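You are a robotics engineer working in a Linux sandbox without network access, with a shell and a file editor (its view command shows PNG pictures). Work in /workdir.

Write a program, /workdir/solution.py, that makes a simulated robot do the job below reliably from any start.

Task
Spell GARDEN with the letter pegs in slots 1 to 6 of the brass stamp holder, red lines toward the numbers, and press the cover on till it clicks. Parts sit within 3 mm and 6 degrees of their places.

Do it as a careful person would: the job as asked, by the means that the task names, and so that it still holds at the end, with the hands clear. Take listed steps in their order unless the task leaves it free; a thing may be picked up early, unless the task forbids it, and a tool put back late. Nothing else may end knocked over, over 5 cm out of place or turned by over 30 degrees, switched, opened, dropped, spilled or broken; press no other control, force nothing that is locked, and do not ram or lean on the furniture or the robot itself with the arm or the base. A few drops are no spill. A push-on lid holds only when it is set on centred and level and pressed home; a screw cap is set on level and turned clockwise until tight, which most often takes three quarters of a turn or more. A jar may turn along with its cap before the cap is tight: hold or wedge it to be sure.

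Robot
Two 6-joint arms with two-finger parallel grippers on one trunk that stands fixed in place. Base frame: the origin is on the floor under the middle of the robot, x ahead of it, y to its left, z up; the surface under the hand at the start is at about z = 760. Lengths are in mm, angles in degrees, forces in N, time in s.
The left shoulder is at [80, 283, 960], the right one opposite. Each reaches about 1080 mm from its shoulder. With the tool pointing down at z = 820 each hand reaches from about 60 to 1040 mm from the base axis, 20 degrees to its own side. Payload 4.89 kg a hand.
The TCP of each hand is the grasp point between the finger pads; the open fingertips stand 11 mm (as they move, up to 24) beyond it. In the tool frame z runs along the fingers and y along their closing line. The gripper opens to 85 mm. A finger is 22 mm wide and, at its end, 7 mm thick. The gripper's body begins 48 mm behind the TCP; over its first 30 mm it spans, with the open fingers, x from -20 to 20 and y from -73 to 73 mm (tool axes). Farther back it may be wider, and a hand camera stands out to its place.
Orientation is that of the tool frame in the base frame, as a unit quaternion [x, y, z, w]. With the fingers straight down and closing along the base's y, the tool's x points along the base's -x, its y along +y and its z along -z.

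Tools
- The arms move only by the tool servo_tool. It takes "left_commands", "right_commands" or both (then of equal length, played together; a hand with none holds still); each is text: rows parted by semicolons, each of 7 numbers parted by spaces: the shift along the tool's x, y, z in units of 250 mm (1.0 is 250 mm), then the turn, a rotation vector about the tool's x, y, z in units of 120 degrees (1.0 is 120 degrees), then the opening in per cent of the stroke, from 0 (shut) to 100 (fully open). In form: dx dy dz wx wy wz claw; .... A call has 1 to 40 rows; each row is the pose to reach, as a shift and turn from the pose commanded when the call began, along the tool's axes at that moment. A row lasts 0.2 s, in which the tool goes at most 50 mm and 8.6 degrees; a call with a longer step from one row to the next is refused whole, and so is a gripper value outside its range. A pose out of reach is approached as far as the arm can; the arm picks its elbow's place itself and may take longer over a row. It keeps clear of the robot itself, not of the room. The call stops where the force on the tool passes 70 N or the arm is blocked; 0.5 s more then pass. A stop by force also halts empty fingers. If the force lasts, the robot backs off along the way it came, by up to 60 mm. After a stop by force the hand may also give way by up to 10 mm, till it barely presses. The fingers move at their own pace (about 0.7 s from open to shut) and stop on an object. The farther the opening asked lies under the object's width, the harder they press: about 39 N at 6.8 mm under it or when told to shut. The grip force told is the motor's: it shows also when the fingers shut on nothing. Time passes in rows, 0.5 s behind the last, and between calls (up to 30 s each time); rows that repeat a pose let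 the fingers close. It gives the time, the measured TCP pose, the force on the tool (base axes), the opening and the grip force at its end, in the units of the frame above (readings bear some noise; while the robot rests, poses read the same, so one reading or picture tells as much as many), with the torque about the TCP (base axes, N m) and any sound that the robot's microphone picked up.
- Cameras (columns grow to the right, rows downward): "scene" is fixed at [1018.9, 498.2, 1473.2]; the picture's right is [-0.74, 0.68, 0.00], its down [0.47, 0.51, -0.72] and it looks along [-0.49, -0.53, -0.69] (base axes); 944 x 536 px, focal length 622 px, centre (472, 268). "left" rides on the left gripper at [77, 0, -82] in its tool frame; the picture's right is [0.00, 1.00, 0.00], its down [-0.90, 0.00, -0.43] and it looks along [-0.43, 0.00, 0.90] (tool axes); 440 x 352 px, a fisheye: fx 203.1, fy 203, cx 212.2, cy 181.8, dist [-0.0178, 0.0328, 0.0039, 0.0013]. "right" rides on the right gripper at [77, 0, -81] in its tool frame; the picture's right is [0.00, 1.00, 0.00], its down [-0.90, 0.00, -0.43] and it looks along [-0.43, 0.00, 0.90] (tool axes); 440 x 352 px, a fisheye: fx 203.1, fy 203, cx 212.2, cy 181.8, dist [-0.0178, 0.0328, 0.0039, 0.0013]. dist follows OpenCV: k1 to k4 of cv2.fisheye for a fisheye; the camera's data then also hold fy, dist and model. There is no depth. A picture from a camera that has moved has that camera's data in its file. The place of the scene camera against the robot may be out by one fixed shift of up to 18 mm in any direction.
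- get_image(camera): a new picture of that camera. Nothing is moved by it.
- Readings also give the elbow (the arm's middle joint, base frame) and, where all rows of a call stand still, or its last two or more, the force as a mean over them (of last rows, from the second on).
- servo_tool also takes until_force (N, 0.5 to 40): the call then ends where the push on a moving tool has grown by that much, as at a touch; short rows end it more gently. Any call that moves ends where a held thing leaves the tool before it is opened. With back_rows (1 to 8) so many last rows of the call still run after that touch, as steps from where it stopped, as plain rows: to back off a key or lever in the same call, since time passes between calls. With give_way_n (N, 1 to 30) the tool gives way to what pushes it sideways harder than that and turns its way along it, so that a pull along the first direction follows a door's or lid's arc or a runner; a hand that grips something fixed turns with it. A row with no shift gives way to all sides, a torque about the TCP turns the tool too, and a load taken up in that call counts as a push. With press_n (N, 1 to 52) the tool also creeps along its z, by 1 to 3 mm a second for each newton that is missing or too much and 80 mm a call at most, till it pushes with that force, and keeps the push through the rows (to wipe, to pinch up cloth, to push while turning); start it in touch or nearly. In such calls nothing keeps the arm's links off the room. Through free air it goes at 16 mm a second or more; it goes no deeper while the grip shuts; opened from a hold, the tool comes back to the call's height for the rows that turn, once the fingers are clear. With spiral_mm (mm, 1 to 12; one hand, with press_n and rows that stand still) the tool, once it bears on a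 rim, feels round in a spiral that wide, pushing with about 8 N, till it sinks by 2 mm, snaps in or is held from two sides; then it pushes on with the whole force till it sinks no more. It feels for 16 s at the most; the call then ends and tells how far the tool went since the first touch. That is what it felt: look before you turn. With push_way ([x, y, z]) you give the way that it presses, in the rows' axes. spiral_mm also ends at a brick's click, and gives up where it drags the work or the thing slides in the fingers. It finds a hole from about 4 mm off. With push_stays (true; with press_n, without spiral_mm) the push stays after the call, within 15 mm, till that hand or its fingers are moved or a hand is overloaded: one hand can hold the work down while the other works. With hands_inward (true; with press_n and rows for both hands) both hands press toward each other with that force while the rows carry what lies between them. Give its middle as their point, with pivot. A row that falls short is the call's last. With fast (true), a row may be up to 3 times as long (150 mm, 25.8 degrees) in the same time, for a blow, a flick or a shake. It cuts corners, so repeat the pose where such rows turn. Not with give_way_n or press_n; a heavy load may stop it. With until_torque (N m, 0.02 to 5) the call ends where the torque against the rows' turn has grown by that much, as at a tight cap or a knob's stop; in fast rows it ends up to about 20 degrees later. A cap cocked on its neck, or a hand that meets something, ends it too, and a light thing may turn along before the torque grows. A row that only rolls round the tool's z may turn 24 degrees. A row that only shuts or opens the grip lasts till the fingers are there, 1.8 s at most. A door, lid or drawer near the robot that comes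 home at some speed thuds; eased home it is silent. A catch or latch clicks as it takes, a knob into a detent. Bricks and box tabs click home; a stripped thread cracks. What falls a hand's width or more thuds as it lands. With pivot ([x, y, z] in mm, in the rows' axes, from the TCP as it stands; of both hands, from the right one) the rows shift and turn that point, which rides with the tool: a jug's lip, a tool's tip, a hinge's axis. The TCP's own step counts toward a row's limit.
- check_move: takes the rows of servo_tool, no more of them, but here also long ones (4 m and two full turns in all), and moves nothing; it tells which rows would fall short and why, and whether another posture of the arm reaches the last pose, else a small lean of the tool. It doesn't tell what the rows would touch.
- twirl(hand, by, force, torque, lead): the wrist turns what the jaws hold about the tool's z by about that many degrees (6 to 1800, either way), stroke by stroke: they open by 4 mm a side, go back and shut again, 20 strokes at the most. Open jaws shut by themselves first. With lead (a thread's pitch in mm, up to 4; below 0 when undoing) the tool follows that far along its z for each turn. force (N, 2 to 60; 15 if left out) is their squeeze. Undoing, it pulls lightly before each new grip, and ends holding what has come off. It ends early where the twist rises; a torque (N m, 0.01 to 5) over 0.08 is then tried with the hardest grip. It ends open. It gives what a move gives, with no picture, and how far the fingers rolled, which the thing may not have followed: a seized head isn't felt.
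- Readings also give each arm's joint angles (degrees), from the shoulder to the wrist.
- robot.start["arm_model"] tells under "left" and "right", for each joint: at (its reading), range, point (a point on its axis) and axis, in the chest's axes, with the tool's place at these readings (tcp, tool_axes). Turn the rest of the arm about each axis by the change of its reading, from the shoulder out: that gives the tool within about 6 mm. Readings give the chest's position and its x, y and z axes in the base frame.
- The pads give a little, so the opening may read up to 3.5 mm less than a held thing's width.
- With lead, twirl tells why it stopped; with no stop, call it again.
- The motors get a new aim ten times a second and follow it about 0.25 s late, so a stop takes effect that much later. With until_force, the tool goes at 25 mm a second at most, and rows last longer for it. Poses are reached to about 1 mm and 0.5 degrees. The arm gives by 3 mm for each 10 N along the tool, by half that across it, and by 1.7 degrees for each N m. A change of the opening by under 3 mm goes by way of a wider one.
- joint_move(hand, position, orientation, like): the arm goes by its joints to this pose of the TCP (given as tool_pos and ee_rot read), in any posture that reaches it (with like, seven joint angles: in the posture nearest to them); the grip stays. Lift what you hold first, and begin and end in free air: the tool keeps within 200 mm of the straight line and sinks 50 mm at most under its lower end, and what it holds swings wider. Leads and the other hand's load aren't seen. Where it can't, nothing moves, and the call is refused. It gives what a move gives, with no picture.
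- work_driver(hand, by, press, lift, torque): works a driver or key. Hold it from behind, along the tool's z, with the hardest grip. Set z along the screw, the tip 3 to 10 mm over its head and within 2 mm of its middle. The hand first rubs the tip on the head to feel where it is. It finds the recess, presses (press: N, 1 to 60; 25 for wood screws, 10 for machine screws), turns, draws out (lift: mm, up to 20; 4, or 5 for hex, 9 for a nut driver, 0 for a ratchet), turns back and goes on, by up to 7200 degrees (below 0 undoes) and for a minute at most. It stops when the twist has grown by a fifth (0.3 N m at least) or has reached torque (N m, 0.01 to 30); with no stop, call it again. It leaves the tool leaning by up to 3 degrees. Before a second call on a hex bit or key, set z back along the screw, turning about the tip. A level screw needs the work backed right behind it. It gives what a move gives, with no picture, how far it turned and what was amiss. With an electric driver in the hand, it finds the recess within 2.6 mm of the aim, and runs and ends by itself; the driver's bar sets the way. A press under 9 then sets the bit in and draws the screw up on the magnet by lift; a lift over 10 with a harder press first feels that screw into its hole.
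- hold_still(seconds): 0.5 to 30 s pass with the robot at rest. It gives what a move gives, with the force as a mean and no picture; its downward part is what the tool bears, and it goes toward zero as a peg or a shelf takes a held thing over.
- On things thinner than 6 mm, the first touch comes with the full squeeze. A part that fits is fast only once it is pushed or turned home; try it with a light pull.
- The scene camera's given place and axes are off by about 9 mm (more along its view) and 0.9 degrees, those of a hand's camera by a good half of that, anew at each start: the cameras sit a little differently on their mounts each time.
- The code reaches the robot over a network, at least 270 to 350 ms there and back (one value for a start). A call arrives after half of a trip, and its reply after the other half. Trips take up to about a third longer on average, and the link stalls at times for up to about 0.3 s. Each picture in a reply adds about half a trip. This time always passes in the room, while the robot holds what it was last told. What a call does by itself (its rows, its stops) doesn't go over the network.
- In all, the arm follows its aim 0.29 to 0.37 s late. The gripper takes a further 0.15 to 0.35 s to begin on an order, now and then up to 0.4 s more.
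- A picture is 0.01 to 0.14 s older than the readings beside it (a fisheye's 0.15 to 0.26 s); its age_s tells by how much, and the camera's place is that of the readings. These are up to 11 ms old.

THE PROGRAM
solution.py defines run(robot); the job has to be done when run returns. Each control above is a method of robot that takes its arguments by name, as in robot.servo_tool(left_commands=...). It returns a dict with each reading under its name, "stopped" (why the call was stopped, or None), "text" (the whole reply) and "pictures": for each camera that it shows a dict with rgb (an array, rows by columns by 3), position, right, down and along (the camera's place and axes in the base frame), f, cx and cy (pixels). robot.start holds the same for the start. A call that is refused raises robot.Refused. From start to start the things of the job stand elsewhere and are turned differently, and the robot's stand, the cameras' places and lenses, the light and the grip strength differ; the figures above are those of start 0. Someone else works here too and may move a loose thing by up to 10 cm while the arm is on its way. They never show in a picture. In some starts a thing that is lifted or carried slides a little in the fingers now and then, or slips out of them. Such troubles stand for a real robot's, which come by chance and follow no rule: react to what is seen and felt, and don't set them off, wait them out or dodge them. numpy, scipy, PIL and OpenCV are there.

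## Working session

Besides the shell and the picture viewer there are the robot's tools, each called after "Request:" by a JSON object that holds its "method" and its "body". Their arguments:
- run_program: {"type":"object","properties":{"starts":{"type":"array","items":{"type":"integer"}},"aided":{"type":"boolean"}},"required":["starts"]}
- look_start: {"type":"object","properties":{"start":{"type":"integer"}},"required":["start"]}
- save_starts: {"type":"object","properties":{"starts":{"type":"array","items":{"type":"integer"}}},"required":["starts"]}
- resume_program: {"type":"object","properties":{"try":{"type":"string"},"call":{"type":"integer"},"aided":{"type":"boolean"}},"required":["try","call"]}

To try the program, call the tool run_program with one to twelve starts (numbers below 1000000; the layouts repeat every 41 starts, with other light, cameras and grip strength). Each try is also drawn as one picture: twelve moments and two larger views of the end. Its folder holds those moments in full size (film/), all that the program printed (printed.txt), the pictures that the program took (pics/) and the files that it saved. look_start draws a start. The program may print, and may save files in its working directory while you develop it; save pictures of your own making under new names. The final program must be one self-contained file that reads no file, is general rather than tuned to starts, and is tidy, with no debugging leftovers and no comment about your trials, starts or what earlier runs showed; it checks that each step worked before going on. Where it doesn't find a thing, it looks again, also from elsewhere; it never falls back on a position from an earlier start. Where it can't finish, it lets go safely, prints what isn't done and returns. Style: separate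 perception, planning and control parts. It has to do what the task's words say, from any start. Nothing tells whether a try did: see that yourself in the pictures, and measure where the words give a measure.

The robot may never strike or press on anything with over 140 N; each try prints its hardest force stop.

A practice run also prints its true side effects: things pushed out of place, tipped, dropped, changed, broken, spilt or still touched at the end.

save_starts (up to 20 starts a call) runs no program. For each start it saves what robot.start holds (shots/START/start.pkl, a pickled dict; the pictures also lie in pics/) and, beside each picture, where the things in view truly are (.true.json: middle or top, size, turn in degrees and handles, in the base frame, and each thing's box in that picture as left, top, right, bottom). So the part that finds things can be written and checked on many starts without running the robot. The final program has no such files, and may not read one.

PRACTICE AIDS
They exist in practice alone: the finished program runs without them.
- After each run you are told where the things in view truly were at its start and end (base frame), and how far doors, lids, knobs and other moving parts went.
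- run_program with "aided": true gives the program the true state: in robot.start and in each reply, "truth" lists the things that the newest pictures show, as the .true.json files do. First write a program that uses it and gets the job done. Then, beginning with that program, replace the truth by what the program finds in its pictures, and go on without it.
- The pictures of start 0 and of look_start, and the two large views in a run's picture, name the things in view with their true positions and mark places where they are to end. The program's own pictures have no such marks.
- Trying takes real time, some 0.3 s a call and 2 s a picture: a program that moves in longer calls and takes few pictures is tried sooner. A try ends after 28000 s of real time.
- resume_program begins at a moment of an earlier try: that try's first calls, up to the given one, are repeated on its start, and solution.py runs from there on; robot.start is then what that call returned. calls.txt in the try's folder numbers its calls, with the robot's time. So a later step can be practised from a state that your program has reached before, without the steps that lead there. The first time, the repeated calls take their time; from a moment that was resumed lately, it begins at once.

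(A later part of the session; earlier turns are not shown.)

```bash
cd /workdir; cat parts/e_pegs.py
```

```text
# ======================================================================================
# Perception: the pegs
# ======================================================================================

@dataclass(eq=False)
class Peg:
    """A peg as last seen; letter is None while its face is unread."""
    pose: Pose
    letter: str | None
    likeness: float = 0.0
    evidence: float = 0.0
    examined: bool = False

    @property
    def middle(self):
        return self.pose(PEG_MIDDLE)

    @property
    def solid(self):
        return PEG.at(self.pose)

    @property
    def upright(self):
        return self.pose.R[2, 2] > 0.985


FACE_STEP = 0.75
FACE_X, FACE_Y = FACE_STEP * np.arange(-11, 12), FACE_STEP * np.arange(-15, 16)
FACE_POINTS = grid(FACE_X, FACE_Y, [0])


@lru_cache(maxsize=None)
def print_on(letter):
    """How much the print darkens a peg's face, on a grid four times as fine as FACE_POINTS."""
    if letter is None:
        return np.mean([print_on(each) for each in GLYPHS], 0)
    x, y = np.meshgrid(np.linspace(FACE_X[0], FACE_X[-1], 4 * len(FACE_X) - 3),
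                       np.linspace(FACE_Y[0], FACE_Y[-1], 4 * len(FACE_Y) - 3), indexing="ij")
    points, away = np.dstack([x, y - GLYPH_MIDDLE]), np.inf
    for stroke in GLYPHS[letter]:
        for a, b in itertools.pairwise(np.array(stroke, float)):
            share = np.clip((points - a) @ (b - a) / norm(b - a) ** 2, 0, 1)
            away = np.minimum(away, norm(points - a - share[..., None] * (b - a)))
    ink = ramp(np.maximum(away - GLYPH_STROKE / 2, np.abs(points[..., 1]) - GLYPH_HEIGHT / 2), 0.1, -0.1)
    line = ramp(np.maximum(np.abs(x) - 7.1, np.abs(y - RED_LINE[1]) - 0.8), 0.1, -0.1)
    return np.float32(ink + 0.75 * line)


def expected_face(letter, blur_x, blur_y):
    fine = cv2.GaussianBlur(print_on(letter), (0, 0), sigmaX=4 * blur_y / FACE_STEP, sigmaY=4 * blur_x / FACE_STEP)
    return -fine[::4, ::4].ravel()


def standard(values):
    return unit(values - values.mean(-1, keepdims=True))


class FaceMatch:
    """Compares the face of a peg in one view with the print of a letter, shading aside."""

    def __init__(self, view, pose, screens=NOTHING):
        self.view = view
        seen = view.shows(pose(FACE_POINTS), screens)
        facing = unit(view.eye.p - pose.p) @ pose.R[:, 2]
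        self.usable = facing > 0.3 and seen.mean() > 0.8
        if self.usable:
            self.seen = seen
            pixels_per_mm = norm(view.project(pose(np.eye(3)[:2])) - view.project(pose.p))
            self.blur, self.sharpness = 0.9 / pixels_per_mm, np.sqrt(pixels_per_mm.prod())
            x, y, _ = FACE_POINTS[seen].T
            self.shading = np.linalg.qr(np.c_[np.ones(len(x)), x, y, x * y])[0]

    def detail(self, values):
        return unit(values - self.shading @ (values @ self.shading))

    def observed(self, pose):
        """The print on the face: its brightness as a share of what it would be without the strokes."""
        face = sample(self.view.rgb, self.view.project(pose(FACE_POINTS)))[:, 1].reshape(len(FACE_X), -1) + 5
        blank = cv2.morphologyEx(face, cv2.MORPH_CLOSE, cv2.getStructuringElement(cv2.MORPH_ELLIPSE, (9, 15)))
        return self.detail((face / blank).ravel()[self.seen])

    def likeness(self, pose):
        """The best correlation with each letter, within a small shift."""
        seen = np.array([self.observed(pose @ Pose(shift)) for shift in 0.3 * grid(range(-3, 4), range(-3, 4), [0])])
        return np.array([(seen @ self.expected(letter)).max() for letter in GLYPHS])

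    def expected(self, letter):
        return self.detail(expected_face(letter, *self.blur)[self.seen])

    def term(self, letter):
        expected = self.expected(letter)
        return lambda pose: 25 * self.sharpness * (self.observed(pose) - expected)


def face_matches(views, pose, screens=NOTHING):
    return [match for match in (FaceMatch(view, pose, screens) for view in views) if match.usable]


def read_letter(views, pose, screens=NOTHING):
    """The letter on a peg's face and its likeness, or None where the views leave it in doubt."""
    matches = face_matches(views, pose, screens)
    if not matches:
        return None, 0.0
    likeness = np.average([match.likeness(pose) for match in matches], 0, [match.sharpness ** 4 for match in matches])
    second, best = np.sort(likeness)[-2:]
    sure = best > 0.85 and 1 - second > 1.25 * (1 - best) and max(match.sharpness for match in matches) > 0.55
    return list(GLYPHS)[likeness.argmax()] if sure else None, best


PEG_EDGES = [edge for edge in box_edges(PEG[:1]) + box_edges(PEG[1:]) if np.abs(edge[0][:2]).max() > 12
             or min(edge[0][2], edge[1][2]) < -HEAD_LENGTH]
PEG_OUTLINE = Outline(PEG_EDGES, 4.0, lambda inner, outer: norm(inner - outer) / 1.5, solid=PEG)


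def fit_peg(views, pose, letter, spread, reaches=(3, 2, 2), screens=NOTHING):
    def measure(at, reach):
        faces = [match.term(letter) for match in face_matches(views, at, screens)]
        return faces + [PEG_OUTLINE.marks(view, at, reach, screens) for view in views]
    return fit(pose, spread, reaches, measure)


EDGE_PROBES = np.array([[a + share * (b - a) for share in (0.2, 0.5, 0.8)] for a, b, _, _ in PEG_EDGES])
WOOD_PROBES = np.vstack([grid((-w, w), (-7, 7), z) for w, z in ((10.5, (-4, -14)), (9, (-23, -31)))]
                        + [grid((-5.5, 5.5), (-w, w), z) for w, z in ((13, (-4, -14)), (11, (-23, -31)))])
FOOT_PROBES = grid((-6, 0, 6), (-8, 0, 8), [-PEG_LENGTH])
RIM_PROBES = np.vstack([grid((-9, 9), (-7, 0, 7), [1 - PEG_LENGTH]), grid((-5, 0, 5), (-11, 11), [1 - PEG_LENGTH])])
LINE_PROBES = RED_LINE + grid((-4, 0, 4), [0], [0])
PRINT_CHOICE = np.flatnonzero((np.abs(FACE_POINTS[:, :2] / FACE_STEP % 3) < 0.5).all(1))
PRINT_LOOK = standard(expected_face(None, 1.3, 1.3)[PRINT_CHOICE])


def peg_evidence(view, R, p):
    """How well a view bears out each of many peg poses: above zero for, below zero against."""
    R, p = np.float32(R), np.float32(p)
    eye = np.einsum("ni,nij->nj", np.float32(view.eye.p) - p, R)
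    solid = PEG.grown(-0.4)

    def probe(points):
        pixels = view.project(np.float32(points) @ R.transpose(0, 2, 1) + p[:, None])
        cues = sample(view.cues, pixels)
        return pixels, cues, (cues[..., 3] > 0.9) & ~solid.hide(eye[:, None], points)

    def mean(values, seen):
        return (values * seen).sum(1) / (seen.sum(1) + 1e-3)

    pixels, _, seen = probe(EDGE_PROBES.reshape(-1, 3))
    pixels, seen = pixels.reshape(len(p), -1, 3, 2), seen.reshape(len(p), -1, 3)
    along = pixels[:, :, 2] - pixels[:, :, 0]
    slopes = (sample(view.slopes, pixels) * seen[..., None]).sum(2) / (seen.sum(2)[..., None] + 1e-3)
    steep = norm(slopes[..., 0::2] * unit(along)[..., 1:] - slopes[..., 1::2] * unit(along)[..., :1])
    edges = mean(steep / (steep + 0.05) - 0.4, seen.sum(2) * norm(along))
    _, cues, seen = probe(WOOD_PROBES)
    wood = mean(cues[..., 0] - 1, seen)
    _, cues, seen = probe(RIM_PROBES)
    rim = mean(cues[..., 1] - 0.1, seen) * (R[:, 2, 2] < 0.9)
    facing = unit(eye - PEG_MIDDLE)[:, 2]
    _, cues, seen = probe(FOOT_PROBES)
    foot = mean(cues[..., 1] - 0.6, seen) * ramp(-facing, 0.1, 0.45)
    _, cues, seen = probe(FACE_POINTS[PRINT_CHOICE])
    face = (standard(cues[..., 2]) @ PRINT_LOOK - 0.5) * ramp(seen.mean(1), 0.7, 0.9)
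    _, cues, seen = probe(LINE_PROBES)
    face = (face + 0.3 * mean(cues[..., 1] - 0.2, seen)) * ramp(facing, 0.15, 0.5)
    return 3 * edges + 2 * wood + 0.5 * rim + 1.5 * foot + 2 * face


def evidence_for(views, pose):
    return np.mean([max(peg_evidence(view, pose.R[None], pose.p[None])[0], -0.5) for view in views])


def patches(view, mask, table, least_area, most_area):
    """The patches of a mask that cover so many square mm of a peg, each as (grain, view, middle pixel)."""
    _, _, stats, middles = cv2.connectedComponentsWithStats(np.uint8(mask & (view.open_field > 0.9)))
    spots = []
    for area, pixel in zip(stats[1:, cv2.CC_STAT_AREA], middles[1:]):
        grain = view.grain(view.meet(pixel, table + 25))
        if area >= 4 and least_area < area * grain ** 2 < most_area and grain < 1.8:
            spots.append((grain, view, pixel))
    return spots


def red_spots(view, table):
    """What may be the red line or the red foot of a peg."""
    return patches(view, (view.cues[..., 1] > 0.35) & (view.rgb[..., 0] - view.rgb[..., 2] > 20), table, 6, 700)


def ink_spots(view, table):
    """What may be the letter on a peg: it still shows where glare has bleached the red line."""
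    blank = cv2.morphologyEx(view.rgb, cv2.MORPH_CLOSE, cv2.getStructuringElement(cv2.MORPH_ELLIPSE, (9, 9)))
    wooden = (tint(blank, WARMTH) > 0.06) | (blank[..., 0] > 245)
    return patches(view, wooden & (view.rgb[..., 0] < 0.8 * blank[..., 0]), table, 45, 230)


def turns(leans, rolls, yaws):
    return Rotation.from_euler("ZYZ", grid(yaws, leans, rolls), degrees=True).as_matrix()


STANDING = turns([0], [0], range(0, 360, 12))
FALLEN = np.concatenate([turns([25, 55, 87], range(0, 360, 90), range(0, 360, 15)), turns([180], [0], range(0, 180, 15))])


def guesses(view, pixel, levels, attitudes):
    """Poses of a peg resting on one of these levels that put its letter or one of its red parts at this pixel."""
    eye, ray = view.eye.p, view.ray(pixel)
    lowest = (attitudes[:, 2] @ PEG.corners.reshape(-1, 3).T).min(1)
    rim = RED_FOOT + UP + attitudes[:, 2] * [9, 11, 0]
    facing, standing = -attitudes[..., 2] @ ray, attitudes[:, 2, 2] > 0.95
    R, p = [], []
    for anchor, shown in ((RED_LINE, facing > 0.1), ([0, GLYPH_MIDDLE, 0], standing), (RED_FOOT, facing < -0.1),
                          (rim, (np.abs(facing) < 0.6) & ~standing)):
        arm = np.einsum("nij,nj->ni", attitudes, np.broadcast_to(anchor, rim.shape))
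        for level in levels:
            R.append(attitudes[shown])
            p.append((eye + ray * ((level - lowest + arm[:, 2] - eye[2]) / ray[2])[:, None] - arm)[shown])
    return np.concatenate(R), np.concatenate(p)


def search_peg(views, R, p, spread):
    """The pose best borne out near the guesses, by trying ever smaller random changes."""
    random, score = np.random.default_rng(0), np.zeros(0)
    kept_R, kept_p = R[:0], p[:0]
    for keep, scale in ((12, 1.0), (8, 0.7), (4, 0.5), (2, 0.3), (1, 0.0)):
        score = np.r_[score, np.mean([np.maximum(peg_evidence(view, R, p), -0.5) for view in views], 0)]
        best = np.argsort(-score)[:keep]
        kept_R, kept_p, score = np.r_[kept_R, R][best], np.r_[kept_p, p][best], score[best]
        if score[0] < -0.25:
            break
        parent = np.arange(200) % len(best)
        step = random.normal(size=(200, 6)) * spread * scale
        R = Rotation.from_rotvec(step[:, 3:], degrees=True).as_matrix() @ kept_R[parent]
        p = kept_p[parent] + (kept_R[parent] - R) @ PEG_MIDDLE + step[:, :3]
    return Pose(kept_p[0], kept_R[0]), score[0]


def refine_peg(views, pose, screens=NOTHING, height_doubt=2.0):
    """Fit a peg closely and read it."""
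    if pose.R[2, 2] > 0.985:
        pose, spread = Pose(pose.p, rot_z(pose.yaw)), [3, 3, height_doubt, 0, 0, 6]
    else:
        spread = [3, 3, 3, 5, 5, 5]
    pose = fit_peg(views, pose, None, spread, screens=screens)
    options = [Pose(pose.p, pose.R @ rot_z(turn)) for turn in (0, 180)]
    pose = max(options, key=lambda option: read_letter(views, option, screens)[1])
    pose = fit_peg(views, pose, read_letter(views, pose, screens)[0], spread, (2, 2), screens)
    return Peg(pose, *read_letter(views, pose, screens), evidence_for(views, pose))


def find_pegs(views, table, wanted, holder, filled):
    """The loose pegs in these views, among the places that wanted(point) accepts."""
    red, ink = (sorted((spot for view in views for spot in find(view, table)), key=lambda spot: spot[0])
                for find in (red_spots, ink_spots))
    seated = sum((RED_STRIPE.at(holder @ seat(slot)) for slot in filled), NOTHING)
    pegs = []
    for spots, attitudes, spread in ((red + ink, STANDING, [1.5, 1.5, 0.7, 0, 0, 5]), (red, FALLEN, [2, 2, 1, 4, 4, 7])):
        for _, view, pixel in spots:
            point, sight = view.meet(pixel, table + 25), (view.eye.p, view.meet(pixel, table)[None])
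            if not wanted(point) or sum((peg.solid for peg in pegs), seated).grown(3.0).hide(*sight)[0]:
                continue
            levels = [0, BOARD_HEIGHT] + [HOLDER_HEIGHT, PEG_LENGTH] * HOLDER.at(holder).grown(20).hide(*sight).sum()
            chosen = best_views(views, point, 3) or [view]
            pose, score = search_peg(chosen, *guesses(view, pixel, table + np.array(levels), attitudes), np.array(spread))
            if score > 0.3:
                peg = refine_peg(chosen, pose)
                believed = peg.likeness > 0.85 or attitudes is FALLEN and peg.evidence > 0.6
                believed &= peg.upright or not HOLDER.at(holder).grown(5.0).hold(peg.middle)
                taken = [other.middle for other in pegs] + [(holder @ seat(slot))(PEG_MIDDLE) for slot in filled]
                if believed and all(norm(peg.middle - middle) > 18 for middle in taken):
                    pegs.append(peg)
    return pegs


def confirm_peg(view, peg, table, screens=NOTHING):
    """The peg fitted anew to one close view, or None if it is no longer there."""
    if peg.upright:
        standing = [peg.pose.at_height(level + PEG_LENGTH) for level in (table, table + BOARD_HEIGHT)]
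        seen = max((refine_peg([view], pose, screens, 0.0) for pose in standing),
                   key=lambda option: option.likeness - norm(option.middle - peg.middle) / 300)
        seen = seen if seen.letter else refine_peg([view], peg.pose, screens)
        return seen if seen.letter and norm(seen.middle - peg.middle) < 10 else None
    pose = fit_peg([view], peg.pose, peg.letter, [1, 1, 1, 2, 2, 2], screens=screens)
    evidence = evidence_for([view], pose)
    return Peg(pose, peg.letter, peg.likeness, evidence, peg.examined) if evidence > 0.15 else None


def find_held_peg(view, expected, letter):
    """The pose of a held peg, which may have slid down between the pads; None if it doesn't show its letter."""
    for match in face_matches([view], expected):
        misfit = match.term(letter)
        pose = min((expected @ Pose([0, 0, -slide]) for slide in range(-5, 11)), key=lambda at: norm(misfit(at)))
        pose = fit(pose, [0.15, 0.7, 2, 0, 0, 1], range(3), lambda *_: [misfit])
        if face_likeness([view], pose, letter) > 0.6:
            return pose
    return None


def face_likeness(views, pose, letter):
    """How like this letter the face is in the view that shows it best; zero if none shows it."""
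    return max((match.likeness(pose)[list(GLYPHS).index(letter)] for match in face_matches(views, pose)), default=0.0)


def letters_seated(views, holder, filled):
    return {slot: face_likeness(views, holder @ seat(slot), WORD[slot]) for slot in filled}


def track_holder(view, holder, filled, screens=NOTHING):
    """The holder's pose fitted anew to one view, or None if it has left its place."""
    outline = holder_outline(filled)

    def share(pose):
        return agreement(outline, [view], pose, screens)

    pose = max((fit_outline(outline, [view], holder, [1.5, 1.5, 0, 0, 0, 0.3], reaches, screens)
                for reaches in ((2, 2, 2), (5, 3, 2, 2))), key=share)
    by_whole_slots = max(share(pose @ Pose([SLOT_PITCH * count, 0, 0])) for count in (-2, -1, 1, 2))
    return pose if share(pose) > max(0.65, by_whole_slots - 0.04) else None


def find_holder(view, table, filled):
    """The holder's pose, if this view shows it."""
    body, score = spot_holder(view, table, filled)
    outline, rated = holder_outline(filled), []
    body = fit_outline(HOLDER_BODY, [view], body, [6, 6, 2 if filled else 8, 0, 0, 3], (10, 6, 3, 2))
    for pose in both_ways(body):
        pose = fit_outline(outline, [view], pose, [1, 1, 1, 0, 0, 1], (2, 2))
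        letters = letters_seated([view], pose, filled).values()
        rated.append((agreement(outline, [view], pose) + sum(letters) / len(WORD), agreement(outline, [view], pose), pose))
    _, share, pose = max(rated, key=lambda entry: entry[0])
    return pose.at_height(table + HOLDER_HEIGHT) if score > 0.25 and share > 0.6 else None
```

```bash
cd /workdir; cat parts/f_planning.py parts/g_control.py
```

```text
# ======================================================================================
# Planning: what is known, paths, reach, grips
# ======================================================================================

SAFE_HEIGHT = 60.0     # nothing in the working area stands higher above the table
TRAVEL_HEIGHT = 122.0  # at this height of the TCP the hand and its load clear all that
FULL_OPENING = 85.0


class Scene:
    """What is known of the table and the things on it."""

    def __init__(self):
        self.table, self.holder, self.cover = NOMINAL_TABLE, None, None
        self.filled, self.pegs, self.spots = (), [], []
        self.spare_homes = {}

    def seat(self, slot):
        return self.holder @ seat(slot)

    def peg(self, letter):
        return max((peg for peg in self.pegs if peg.letter == letter), key=lambda peg: peg.likeness, default=None)

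    def solids(self, *without):
        """All things on the table but the given ones."""
        solid = sum((PEG.at(seat(slot)) for slot in self.filled), HOLDER).at(self.holder)
        if self.cover and self.cover not in without:
            solid += COVER.at(self.cover)
        return sum((peg.solid for peg in self.pegs if peg not in without), solid)

    def even_under(self, solid):
        """Is the ground even all along a thing, from the one to the other of its last two boxes?"""
        points = np.linspace(*solid.centres[-2:], 9)
        return norm((points[:, None] - self.spots)[..., :2]).min(1).max() < 15

    def shortfall(self, solid):
        """How much higher a solid has to be to pass over everything."""
        return max(0.0, self.table + SAFE_HEIGHT - solid.corners[..., 2].min())


def tool_turn(yaw, tilt=0.0):
    """The tool pointing down, turned by yaw; a positive tilt raises its camera."""
    return rot_z(yaw) @ rot([0, tilt, 0]) @ DOWN


def lean_and_yaw(R):
    """A tool's orientation as its lean from the vertical (a rotation vector) and its yaw."""
    axis = np.cross(-UP, R[:, 2])
    lean = unit(axis) * np.degrees(np.arctan2(norm(axis), -R[2, 2]))
    return lean, Pose(R=rot(-lean) @ R @ DOWN).yaw


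def line(a, b, step, long_way=False):
    """Tool poses from a to b, each within one row's reach of the one before."""
    (lean_a, yaw_a), (lean_b, yaw_b) = lean_and_yaw(a.R), lean_and_yaw(b.R)
    spin = wrap(yaw_b - yaw_a)
    spin -= 360.0 * np.sign(spin) * long_way
    count = int(np.ceil(max(norm(b.p - a.p) / step, (abs(spin) + norm(lean_b - lean_a)) / 8.3, 1)))
    return [Pose(a.p + t * (b.p - a.p), rot(lean_a + t * (lean_b - lean_a)) @ tool_turn(yaw_a + t * spin))
            for t in np.arange(1, count + 1) / count]


class Kinematics:
    """The joints of one arm, from the robot's own model."""

    def __init__(self, start, side):
        model = start["arm_model"][side]
        chest = Pose(start["chest position"], np.transpose(start["chest axes"]))
        self.used = [i for i, (low, high) in enumerate(model["range"]) if high > low]
        self.zero = np.array(model["at"])[self.used]
        self.low, self.high = np.array(model["range"])[self.used].T
        self.points = chest(np.array(model["point"])[self.used])
        self.axes = unit(np.array(model["axis"])[self.used] @ chest.R.T)
        self.tool = chest @ Pose(model["tcp"], np.transpose(model["tool_axes"]))
        self.base = self.points[0]

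    def forward(self, q):
        link, points, axes = Pose(), [], []
        for point, axis, angle in zip(self.points, self.axes, q - self.zero):
            points.append(link(point))
            axes.append(link.R @ axis)
            R = rot(axis * angle)
            link = link @ Pose(point - R @ point, R)
        return link @ self.tool, np.array(points), np.array(axes)

    def solve(self, goal, q):
        """Joint angles near q that put the tool at the goal, or None."""
        for _ in range(20):
            tool, points, axes = self.forward(q)
            error = np.r_[goal.p - tool.p, 300.0 * np.radians(turn_of(goal.R @ tool.R.T))]
            if norm(error) < 0.5:
                return q
            J = np.hstack([np.cross(axes, tool.p - points), 300.0 * axes]).T
            step = np.degrees(np.linalg.solve(J.T @ J + 25.0 * np.eye(len(q)), J.T @ error))
            q = q + step / max(1.0, np.abs(step).max() / 20.0)
        return None

    def within_limits(self, q, margin):
        return q is not None and np.all(q > self.low + margin) and np.all(q < self.high - margin)

    def reaches(self, goal, table):
        """Can the tool take this pose with travel to spare in each joint and the wrist above the things?"""
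        q = self.zero.copy()
        q[0] += self.axes[0, 2] * wrap(heading(goal.p - self.base) - heading(self.tool.p - self.base))
        q[-1] += self.axes[-1, 2] * wrap(lean_and_yaw(goal.R)[1] - lean_and_yaw(self.forward(q)[0].R)[1])
        q = self.solve(goal, q)
        if q is None:
            return False
        q[-1] = wrap(q[-1])
        return self.within_limits(q, 9.0) and self.forward(q)[1][3:5, 2].min() > table + SAFE_HEIGHT + 65

    def follow(self, poses, q):
        for pose in poses:
            q = self.solve(pose, q)
            if not self.within_limits(q, 1.0):
                return None
        return q

    def route(self, pose, q, legs):
        """Poses along legs (end, step), turning the way round that the wrist allows; None if it can't."""
        poses = []
        for end, step in legs:
            ways = ((way, self.follow(way, q)) for way in (line(pose, end, step, long) for long in (False, True)))
            way, q = next((option for option in ways if option[1] is not None), (None, None))
            if way is None:
                return None
            poses, pose = poses + way + [end], end
        return poses


@dataclass(eq=False)
class Grip:
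    """A way to hold a thing: the tool's pose in the thing's frame, and the width between the pads."""
    solid: Boxes
    tool: Pose
    width: float
    cost: float = 0.0


@dataclass
class Pickup:
    """A grip that one arm can take on a thing where it lies, coming in with this opening."""
    side: str
    grip: Grip
    opening: float
    cost: float


def head_grip(turn, tilt, depth, offset=0.0, cost=0.0):
    """A grip on a peg's head, with the fingertips depth beyond its middle and offset along its x."""
    R, width = tool_turn(turn, tilt), HEAD_SIZE[turn % 180 == 0]
    return Grip(PEG, Pose([offset, 0, -HEAD_LENGTH / 2] + R[:, 2] * (depth - fingertip(width)), R), width, cost)


def cover_grip(turn, tilt, depth, part=KNOB, radius=KNOB_RADIUS, cost=0.0):
    """A grip on a round part of the cover, with the fingertips depth beyond its middle."""
    R, width = tool_turn(turn, tilt), 2 * radius
    return Grip(COVER, Pose(part + R[:, 2] * (depth - fingertip(width)), R), width, cost)


def free_side(slot, filled):
    """The way along the row, +1 or -1, that leads off a seated neighbour; 0 if there is none."""
    return (slot - 1 in filled) - (slot + 1 in filled)


def setting_grips(slot, filled):
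    """Grips to set a peg with: fingers beside the row, off a seated neighbour, camera over the empty slots."""
    offset = 2.0 * free_side(slot, filled)
    return [head_grip(180, 0, 2, offset), head_grip(0, 0, 2, offset, cost=1.0)]


PLAIN_GRIPS = [head_grip(turn, 0, 2) for turn in range(0, 360, 90)]
TURNING_GRIPS = [head_grip(turn, tilt, depth, cost=-depth / 6) for turn in range(0, 360, 90)
                 for tilt in range(-165, 181, 15) for depth in (0, -3)]
KNOB_GRIPS = [cover_grip(turn, 0, 9.5) for turn in (90, 270)]
TILTED_KNOB_GRIPS = [cover_grip(turn, tilt, 6) for turn in (90, 270) for tilt in (*range(-90, 91, 15), -66, 66)]
FOOT_GRIPS = [cover_grip(turn, tilt, 7, foot, FOOT_RADIUS, cost=2.0) for foot in FEET for turn in (90, 270)
              for tilt in (-120, -105, -90, 90, 105, 120)]
RELEASE_LEANS = {0: 0, 90: 1, 105: 1}  # lean at which a thing may be let go: the quarter turns it then lacks


def quarter_turns(R):
    """How many quarter turns a thing with this attitude lacks to stand upright."""
    return 0 if R[2, 2] > 0.985 else 1 if R[2, 2] > -0.6 else 2


def resting(solid, R, spot):
    """The pose in which a solid with this attitude rests with its middle over the spot."""
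    corners = solid.at(Pose(R=R)).corners.reshape(-1, 3)
    return Pose(spot - np.r_[corners.mean(0)[:2], corners[:, 2].min()], R)


class Planner:
    """Chooses arms, grips and places for what the scene holds."""

    def __init__(self, scene, kinematics):
        self.scene, self.kinematics, self.failed = scene, kinematics, []

    def reaches(self, side, tool):
        """Can the arm take this pose, and the one above it from which it travels?"""
        above = tool.at_height(max(tool.p[2], self.scene.table + TRAVEL_HEIGHT))
        return all(self.kinematics[side].reaches(pose, self.scene.table) for pose in (above, tool))

    def approach(self, tool, opening):
        """The tool drawn back along its fingers until the hand is above everything."""
        back = self.scene.shortfall(hand(opening).at(tool)) / -tool.R[2, 2]
        return tool @ Pose([0, 0, -max(back, 25.0)])

    def room(self, tool, opening, obstacles=NOTHING):
        """The hand's clearance in this pose and on its way in; all but the fingers keep well off the table."""
        heights = hand(opening).at(tool).corners[..., 2].min(1) - self.scene.table
        room = min(heights[:4].min(), heights[4:].min() - 17)
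        for back in (0, 12, 30, 55):
            solid = hand(opening).at(tool @ Pose([0, 0, -back]))
            room = min(room, solid[:4].gap(obstacles), solid[4:].gap(obstacles) - 4)
        return room

    def pickups(self, pose, grips, obstacles, least_room):
        """The ways to pick up a thing, the best first."""
        found = []
        for grip in grips:
            tool = pose @ grip.tool
            lean = norm(lean_and_yaw(tool.R)[0])
            if lean > 55 or abs(tool.R[2, 1]) > 0.45:
                continue
            room, opening = max((min(self.room(tool, grip.width + play, obstacles), play / 2), grip.width + play)
                                for play in (7, 12))
            if room < least_room:
                continue
            tried = sum(is_at(tool, other, 12, 20) for other in self.failed)
            cost = grip.cost + lean / 40 + 0.6 * (6 - room) + 4 * tried
            found += [Pickup(side, grip, opening, cost + norm(tool.p - arm.base) / 300)
                      for side, arm in self.kinematics.items()
                      if self.reaches(side, tool) and self.reaches(side, self.approach(tool, opening))]
        return sorted(found, key=lambda pickup: pickup.cost)

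    def delivery(self, pose, grips, goal, obstacles, least_room=2.0):
        """A pickup with which the thing can go straight to its goal, or None."""
        return next((pickup for pickup in self.pickups(pose, grips, obstacles, least_room)
                     if self.reaches(pickup.side, goal @ pickup.grip.tool)), None)

    def releases(self, grip, lacking):
        """Tilts of the tool at which a thing in this grip can be let go to lack so many quarter turns."""
        for tilt in sorted(range(-45, 61, 15), key=abs):
            R = tool_turn(0, tilt) @ grip.tool.R.T
            lean = np.degrees(np.arccos(np.clip(R[2, 2], -1, 1)))
            if RELEASE_LEANS.get(15 * round(lean / 15)) == lacking:
                if self.room(resting(grip.solid, R, self.scene.table * UP) @ grip.tool, grip.width + 10) > 3:
                    yield tilt

    def places(self, side, grip, tilt, tool, obstacles):
        """Poses in which an arm can put down what it holds, the handiest from this tool pose first."""
        yaw = lean_and_yaw(tool.R)[1]
        middle = np.mean([arm.base for arm in self.kinematics.values()], 0)

        def effort(spot):
            return norm(spot - tool.p) / 250 + norm(spot - middle) / 150 + max(0.0, 600 - spot[0]) / 40

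        taken = []
        for spot in sorted(self.scene.spots, key=effort):
            free = Boxes.spanning((-1, 1, -1, 1, 0, 30)).at(Pose(spot)).gap(obstacles, 45.0) >= 45
            if free and len(taken) < 14 and all(norm(spot - other) > 50 for other in taken):
                taken.append(spot)
        poses = [resting(grip.solid, tool_turn(yaw + spin, tilt) @ grip.tool.R.T, spot)
                 for spot in taken for spin in sorted(range(-150, 181, 30), key=abs)]
        for pose in sorted(poses, key=lambda pose: not self.scene.even_under(grip.solid.at(pose))):
            there, solid = pose @ grip.tool, grip.solid.at(pose)
            if (np.abs(solid.corners[..., 0] - 640).max() < 120 and solid.gap(obstacles) > 12
                    and self.room(there, grip.width + 10, obstacles) > 3
                    and self.reaches(side, there) and self.reaches(side, self.approach(there, grip.width + 10))):
                yield pose

    def refuges(self, side, grip, tool):
        """Poses in which to put down something that can't be brought to its goal."""
        tilt = next(itertools.chain(self.releases(grip, 0), self.releases(grip, 1)), 0)
        return self.places(side, grip, tilt, tool, self.scene.solids())

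    def workable(self, pose, grips, goal, obstacles):
        """Could a peg let go in this pose be brought to its goal, or else be stood up, with the next grip?"""
        if quarter_turns(pose.R) == 0:
            return self.delivery(pose, grips, goal, obstacles)
        axis = unit(np.cross(UP, pose.R[:, 2]))
        flat = resting(PEG, rot(axis * np.degrees(np.arcsin(pose.R[2, 2]))) @ pose.R,
                       np.r_[pose(PEG_MIDDLE)[:2], self.scene.table])
        return self.pickups(flat, self.standing_grips[PEG], obstacles, 3.0)

    @cached_property
    def standing_grips(self):
        """For a peg and for the cover: the grips from which it can be let go upright."""
        return {grips[0].solid: [grip for grip in grips if list(self.releases(grip, 0))]
                for grips in (TURNING_GRIPS, TILTED_KNOB_GRIPS)}

    def relay(self, pose, pickups, lacking, obstacles, suits):
        """One of these pickups, and places that suit to put the thing down from it; None if there is none."""
        ways = [(pickup, tilt) for pickup in pickups for tilt in self.releases(pickup.grip, lacking)]
        for pickup, tilt in sorted(ways, key=lambda way: way[0].cost + abs(way[1]) / 60)[:6]:
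            places = filter(suits, self.places(pickup.side, pickup.grip, tilt, pose @ pickup.grip.tool, obstacles))
            first = next(places, None)
            if first:
                return pickup, itertools.chain([first], places)
        return None

    def regrip(self, peg, grips, goal):
        """A relay that brings a peg nearer to a goal that asks for these grips."""
        obstacles = self.scene.solids(peg)
        for least_room in (2.5, 0.5, -2.0):
            pickups = self.pickups(peg.pose, TURNING_GRIPS, obstacles, least_room)
            for lacking in range(min(quarter_turns(peg.pose.R), 1) + 1):
                plan = self.relay(peg.pose, pickups, lacking, obstacles,
                                  lambda pose: self.workable(pose, grips, goal, obstacles))
                if plan:
                    return plan
        return None

    def cover_delivery(self, cover):
        """A pickup with which a cover in this pose can go straight on, and its place on the holder; or None."""
        holder, obstacles = self.scene.holder, self.scene.solids(self.scene.cover)
        turns = sorted((0, 180), key=lambda turn: abs(wrap(holder.yaw + turn - cover.yaw)))
        for place in (Pose(PLATE_HEIGHT * UP, rot_z(turn)) for turn in turns if cover.R[2, 2] > 0.95):
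            pickup = self.delivery(cover, KNOB_GRIPS, holder @ place, obstacles, -1.0)
            if pickup:
                return pickup, place
        return None

    def cover_relay(self):
        """A relay that stands the cover where it can be put on from, or else lays it where it can be stood up."""
        cover, obstacles = self.scene.cover, self.scene.solids(self.scene.cover)
        pickups = self.pickups(cover, TILTED_KNOB_GRIPS + FOOT_GRIPS, obstacles, -1.0)

        def lies_handy(pose):
            return pose.R[2, 2] < -0.1 and self.pickups(pose, self.standing_grips[COVER], obstacles, 0.5)

        return (self.relay(cover, pickups, 0, obstacles, self.cover_delivery)
                or self.relay(cover, pickups, 1, obstacles, lies_handy))

    def viewpoint(self, side, mount, target, distance, yaw, tilt, load=NOTHING):
        """A tool pose from which the camera looks at the target, drawn in to where the arm reaches."""
        R = tool_turn(yaw, tilt)
        tool = Pose(target - R @ mount([0, -0.15 * distance, 0.99 * distance]), R)
        tool = tool.shifted(self.scene.shortfall((hand(FULL_OPENING) + load).at(tool)) * UP)
        inward = unit((self.kinematics[side].base - tool.p) * [1, 1, 0])
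        return next((pose for pose in (tool.shifted(inward * pull) for pull in range(0, 130, 15))
                     if self.reaches(side, pose)), None)


# ======================================================================================
# Control
# ======================================================================================

class Trouble(Exception):
    """A step did not come out as planned; place is where things may lie otherwise than known."""

    def __init__(self, message, place=None):
        super().__init__(message)
        self.place = place


class Arm:
    """One arm. aim is the pose last commanded, to which the rows of the next call refer."""

    def __init__(self, robot, side):
        self.robot, self.side, self.reading = robot, side, robot.start
        self.kinematics = Kinematics(robot.start, side)
        self.camera = Camera(robot.start["pictures"][side], self.pose)
        self.aim, self.opening, self.grip = self.pose, FULL_OPENING, None
        self.sounds, self.losses = [], []

    def read(self, name):
        return self.reading[f"{self.side}_{name}"]

    @property
    def pose(self):
        return Pose(self.read("tool_pos"), Rotation.from_quat(self.read("ee_rot")).as_matrix())

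    def play(self, poses, **options):
        """Run one call through these poses; True if it was stopped."""
        steps = [self.aim.inv() @ pose for pose in poses]
        rows = [np.r_[step.p / 250, turn_of(step.R) / 120, 100 * self.opening / FULL_OPENING] for step in steps]
        text = "; ".join(" ".join(f"{value:.7f}" for value in row) for row in rows)
        try:
            self.reading = self.robot.servo_tool(**{f"{self.side}_commands": text}, **options)
        except self.robot.Refused as refusal:
            raise Trouble(f"the {self.side} arm refused a move: {refusal}") from refusal
        self.sounds += [text for text in self.reading["text"].splitlines() if text.startswith("heard")]
        stopped = bool(self.reading["stopped"])
        self.aim = self.pose if stopped or norm(self.pose.p - poses[-1].p) > 15 else poses[-1]
        if self.grip and self.read("grip_width") < self.grip.width - 6:
            self.grip = None
            self.losses.append(self.pose.p)
            raise Trouble(f"the {self.side} hand lost what it held", self.pose.p)
        return stopped

    def travel(self, goal, height):
        """Go to a pose in free air by way of this height."""
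        start = self.aim
        height = 0.0 if is_at(start, goal, 12, 6) else height
        legs = [(start.at_height(max(height, start.p[2])), 14.0), (goal.at_height(max(height, goal.p[2])), 45.0),
                (goal, 25.0)]
        legs = [leg for leg, before in zip(legs, [start, legs[0][0], legs[1][0]]) if max(leg[0].apart(before)) > 0.01]
        poses = self.kinematics.route(start, np.array(self.read("joint angles"))[self.kinematics.used], legs)
        if poses is None:
            raise Trouble(f"the {self.side} arm has no way to {goal.p.round()}")
        poses.append(goal)
        for first in range(0, len(poses), 21):
            if self.play(poses[first:first + 21]):
                raise Trouble(f"the {self.side} arm was stopped: {self.reading['stopped']}")
        if not is_at(self.pose, goal, 12, 4):
            raise Trouble(f"the {self.side} arm fell short of {goal.p.round()}")
        self.trim(0.4 + 0.4 * ramp(norm(goal.p - start.p), 50, 300))

    def trim(self, share):
        """Rows are relative, so that small errors add up: draw the aim toward the measured pose."""
        self.aim = self.aim.nudged(share * np.r_[self.pose.p - self.aim.p, 0.5 * turn_of(self.pose.R @ self.aim.R.T)])

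    def feel(self, legs, force):
        """Go slowly along legs (end, step) until the push grows by force; True at such a touch."""
        poses = [self.aim]
        for end, step in legs:
            poses += line(poses[-1], end, step)
        touched = self.play(poses[1:], until_force=force)
        if touched:
            way = unit(poses[-1].p - poses[-2].p)
            on_line = poses[-1].shifted(way * ((self.pose.p - poses[-1].p) @ way))
            self.aim = on_line if norm(on_line.p - self.pose.p) < 4 else self.pose
        elif norm(np.array(self.read("contact_force"))) < 2.5:
            self.trim(0.5)
        return touched

    def search(self, force, width):
        """Press along the fingers and feel round in a spiral until what is held sinks in."""
        self.play([self.aim] * 3, press_n=force, spiral_mm=width)
        self.aim = self.pose

    def open(self, opening):
        self.grip, self.opening = None, opening
        self.play([self.aim])

    def close_on(self, grip, tool):
        """Shut the fingers on a thing for this grip, which asks for the given tool pose; False if none is there."""
        self.open(grip.width - 12)
        width = self.read("grip_width")
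        if width > grip.width - 6:
            along_pads = (tool.inv() @ self.pose).p * [1, 0, 1]
            self.grip = Grip(grip.solid, grip.tool @ Pose(along_pads), width)
        return self.grip is not None

    def photograph(self):
        picture = self.robot.get_image(camera=self.side)["pictures"][self.side]
        return View(picture["rgb"], self.camera, self.pose, self.read("grip_width"))
```

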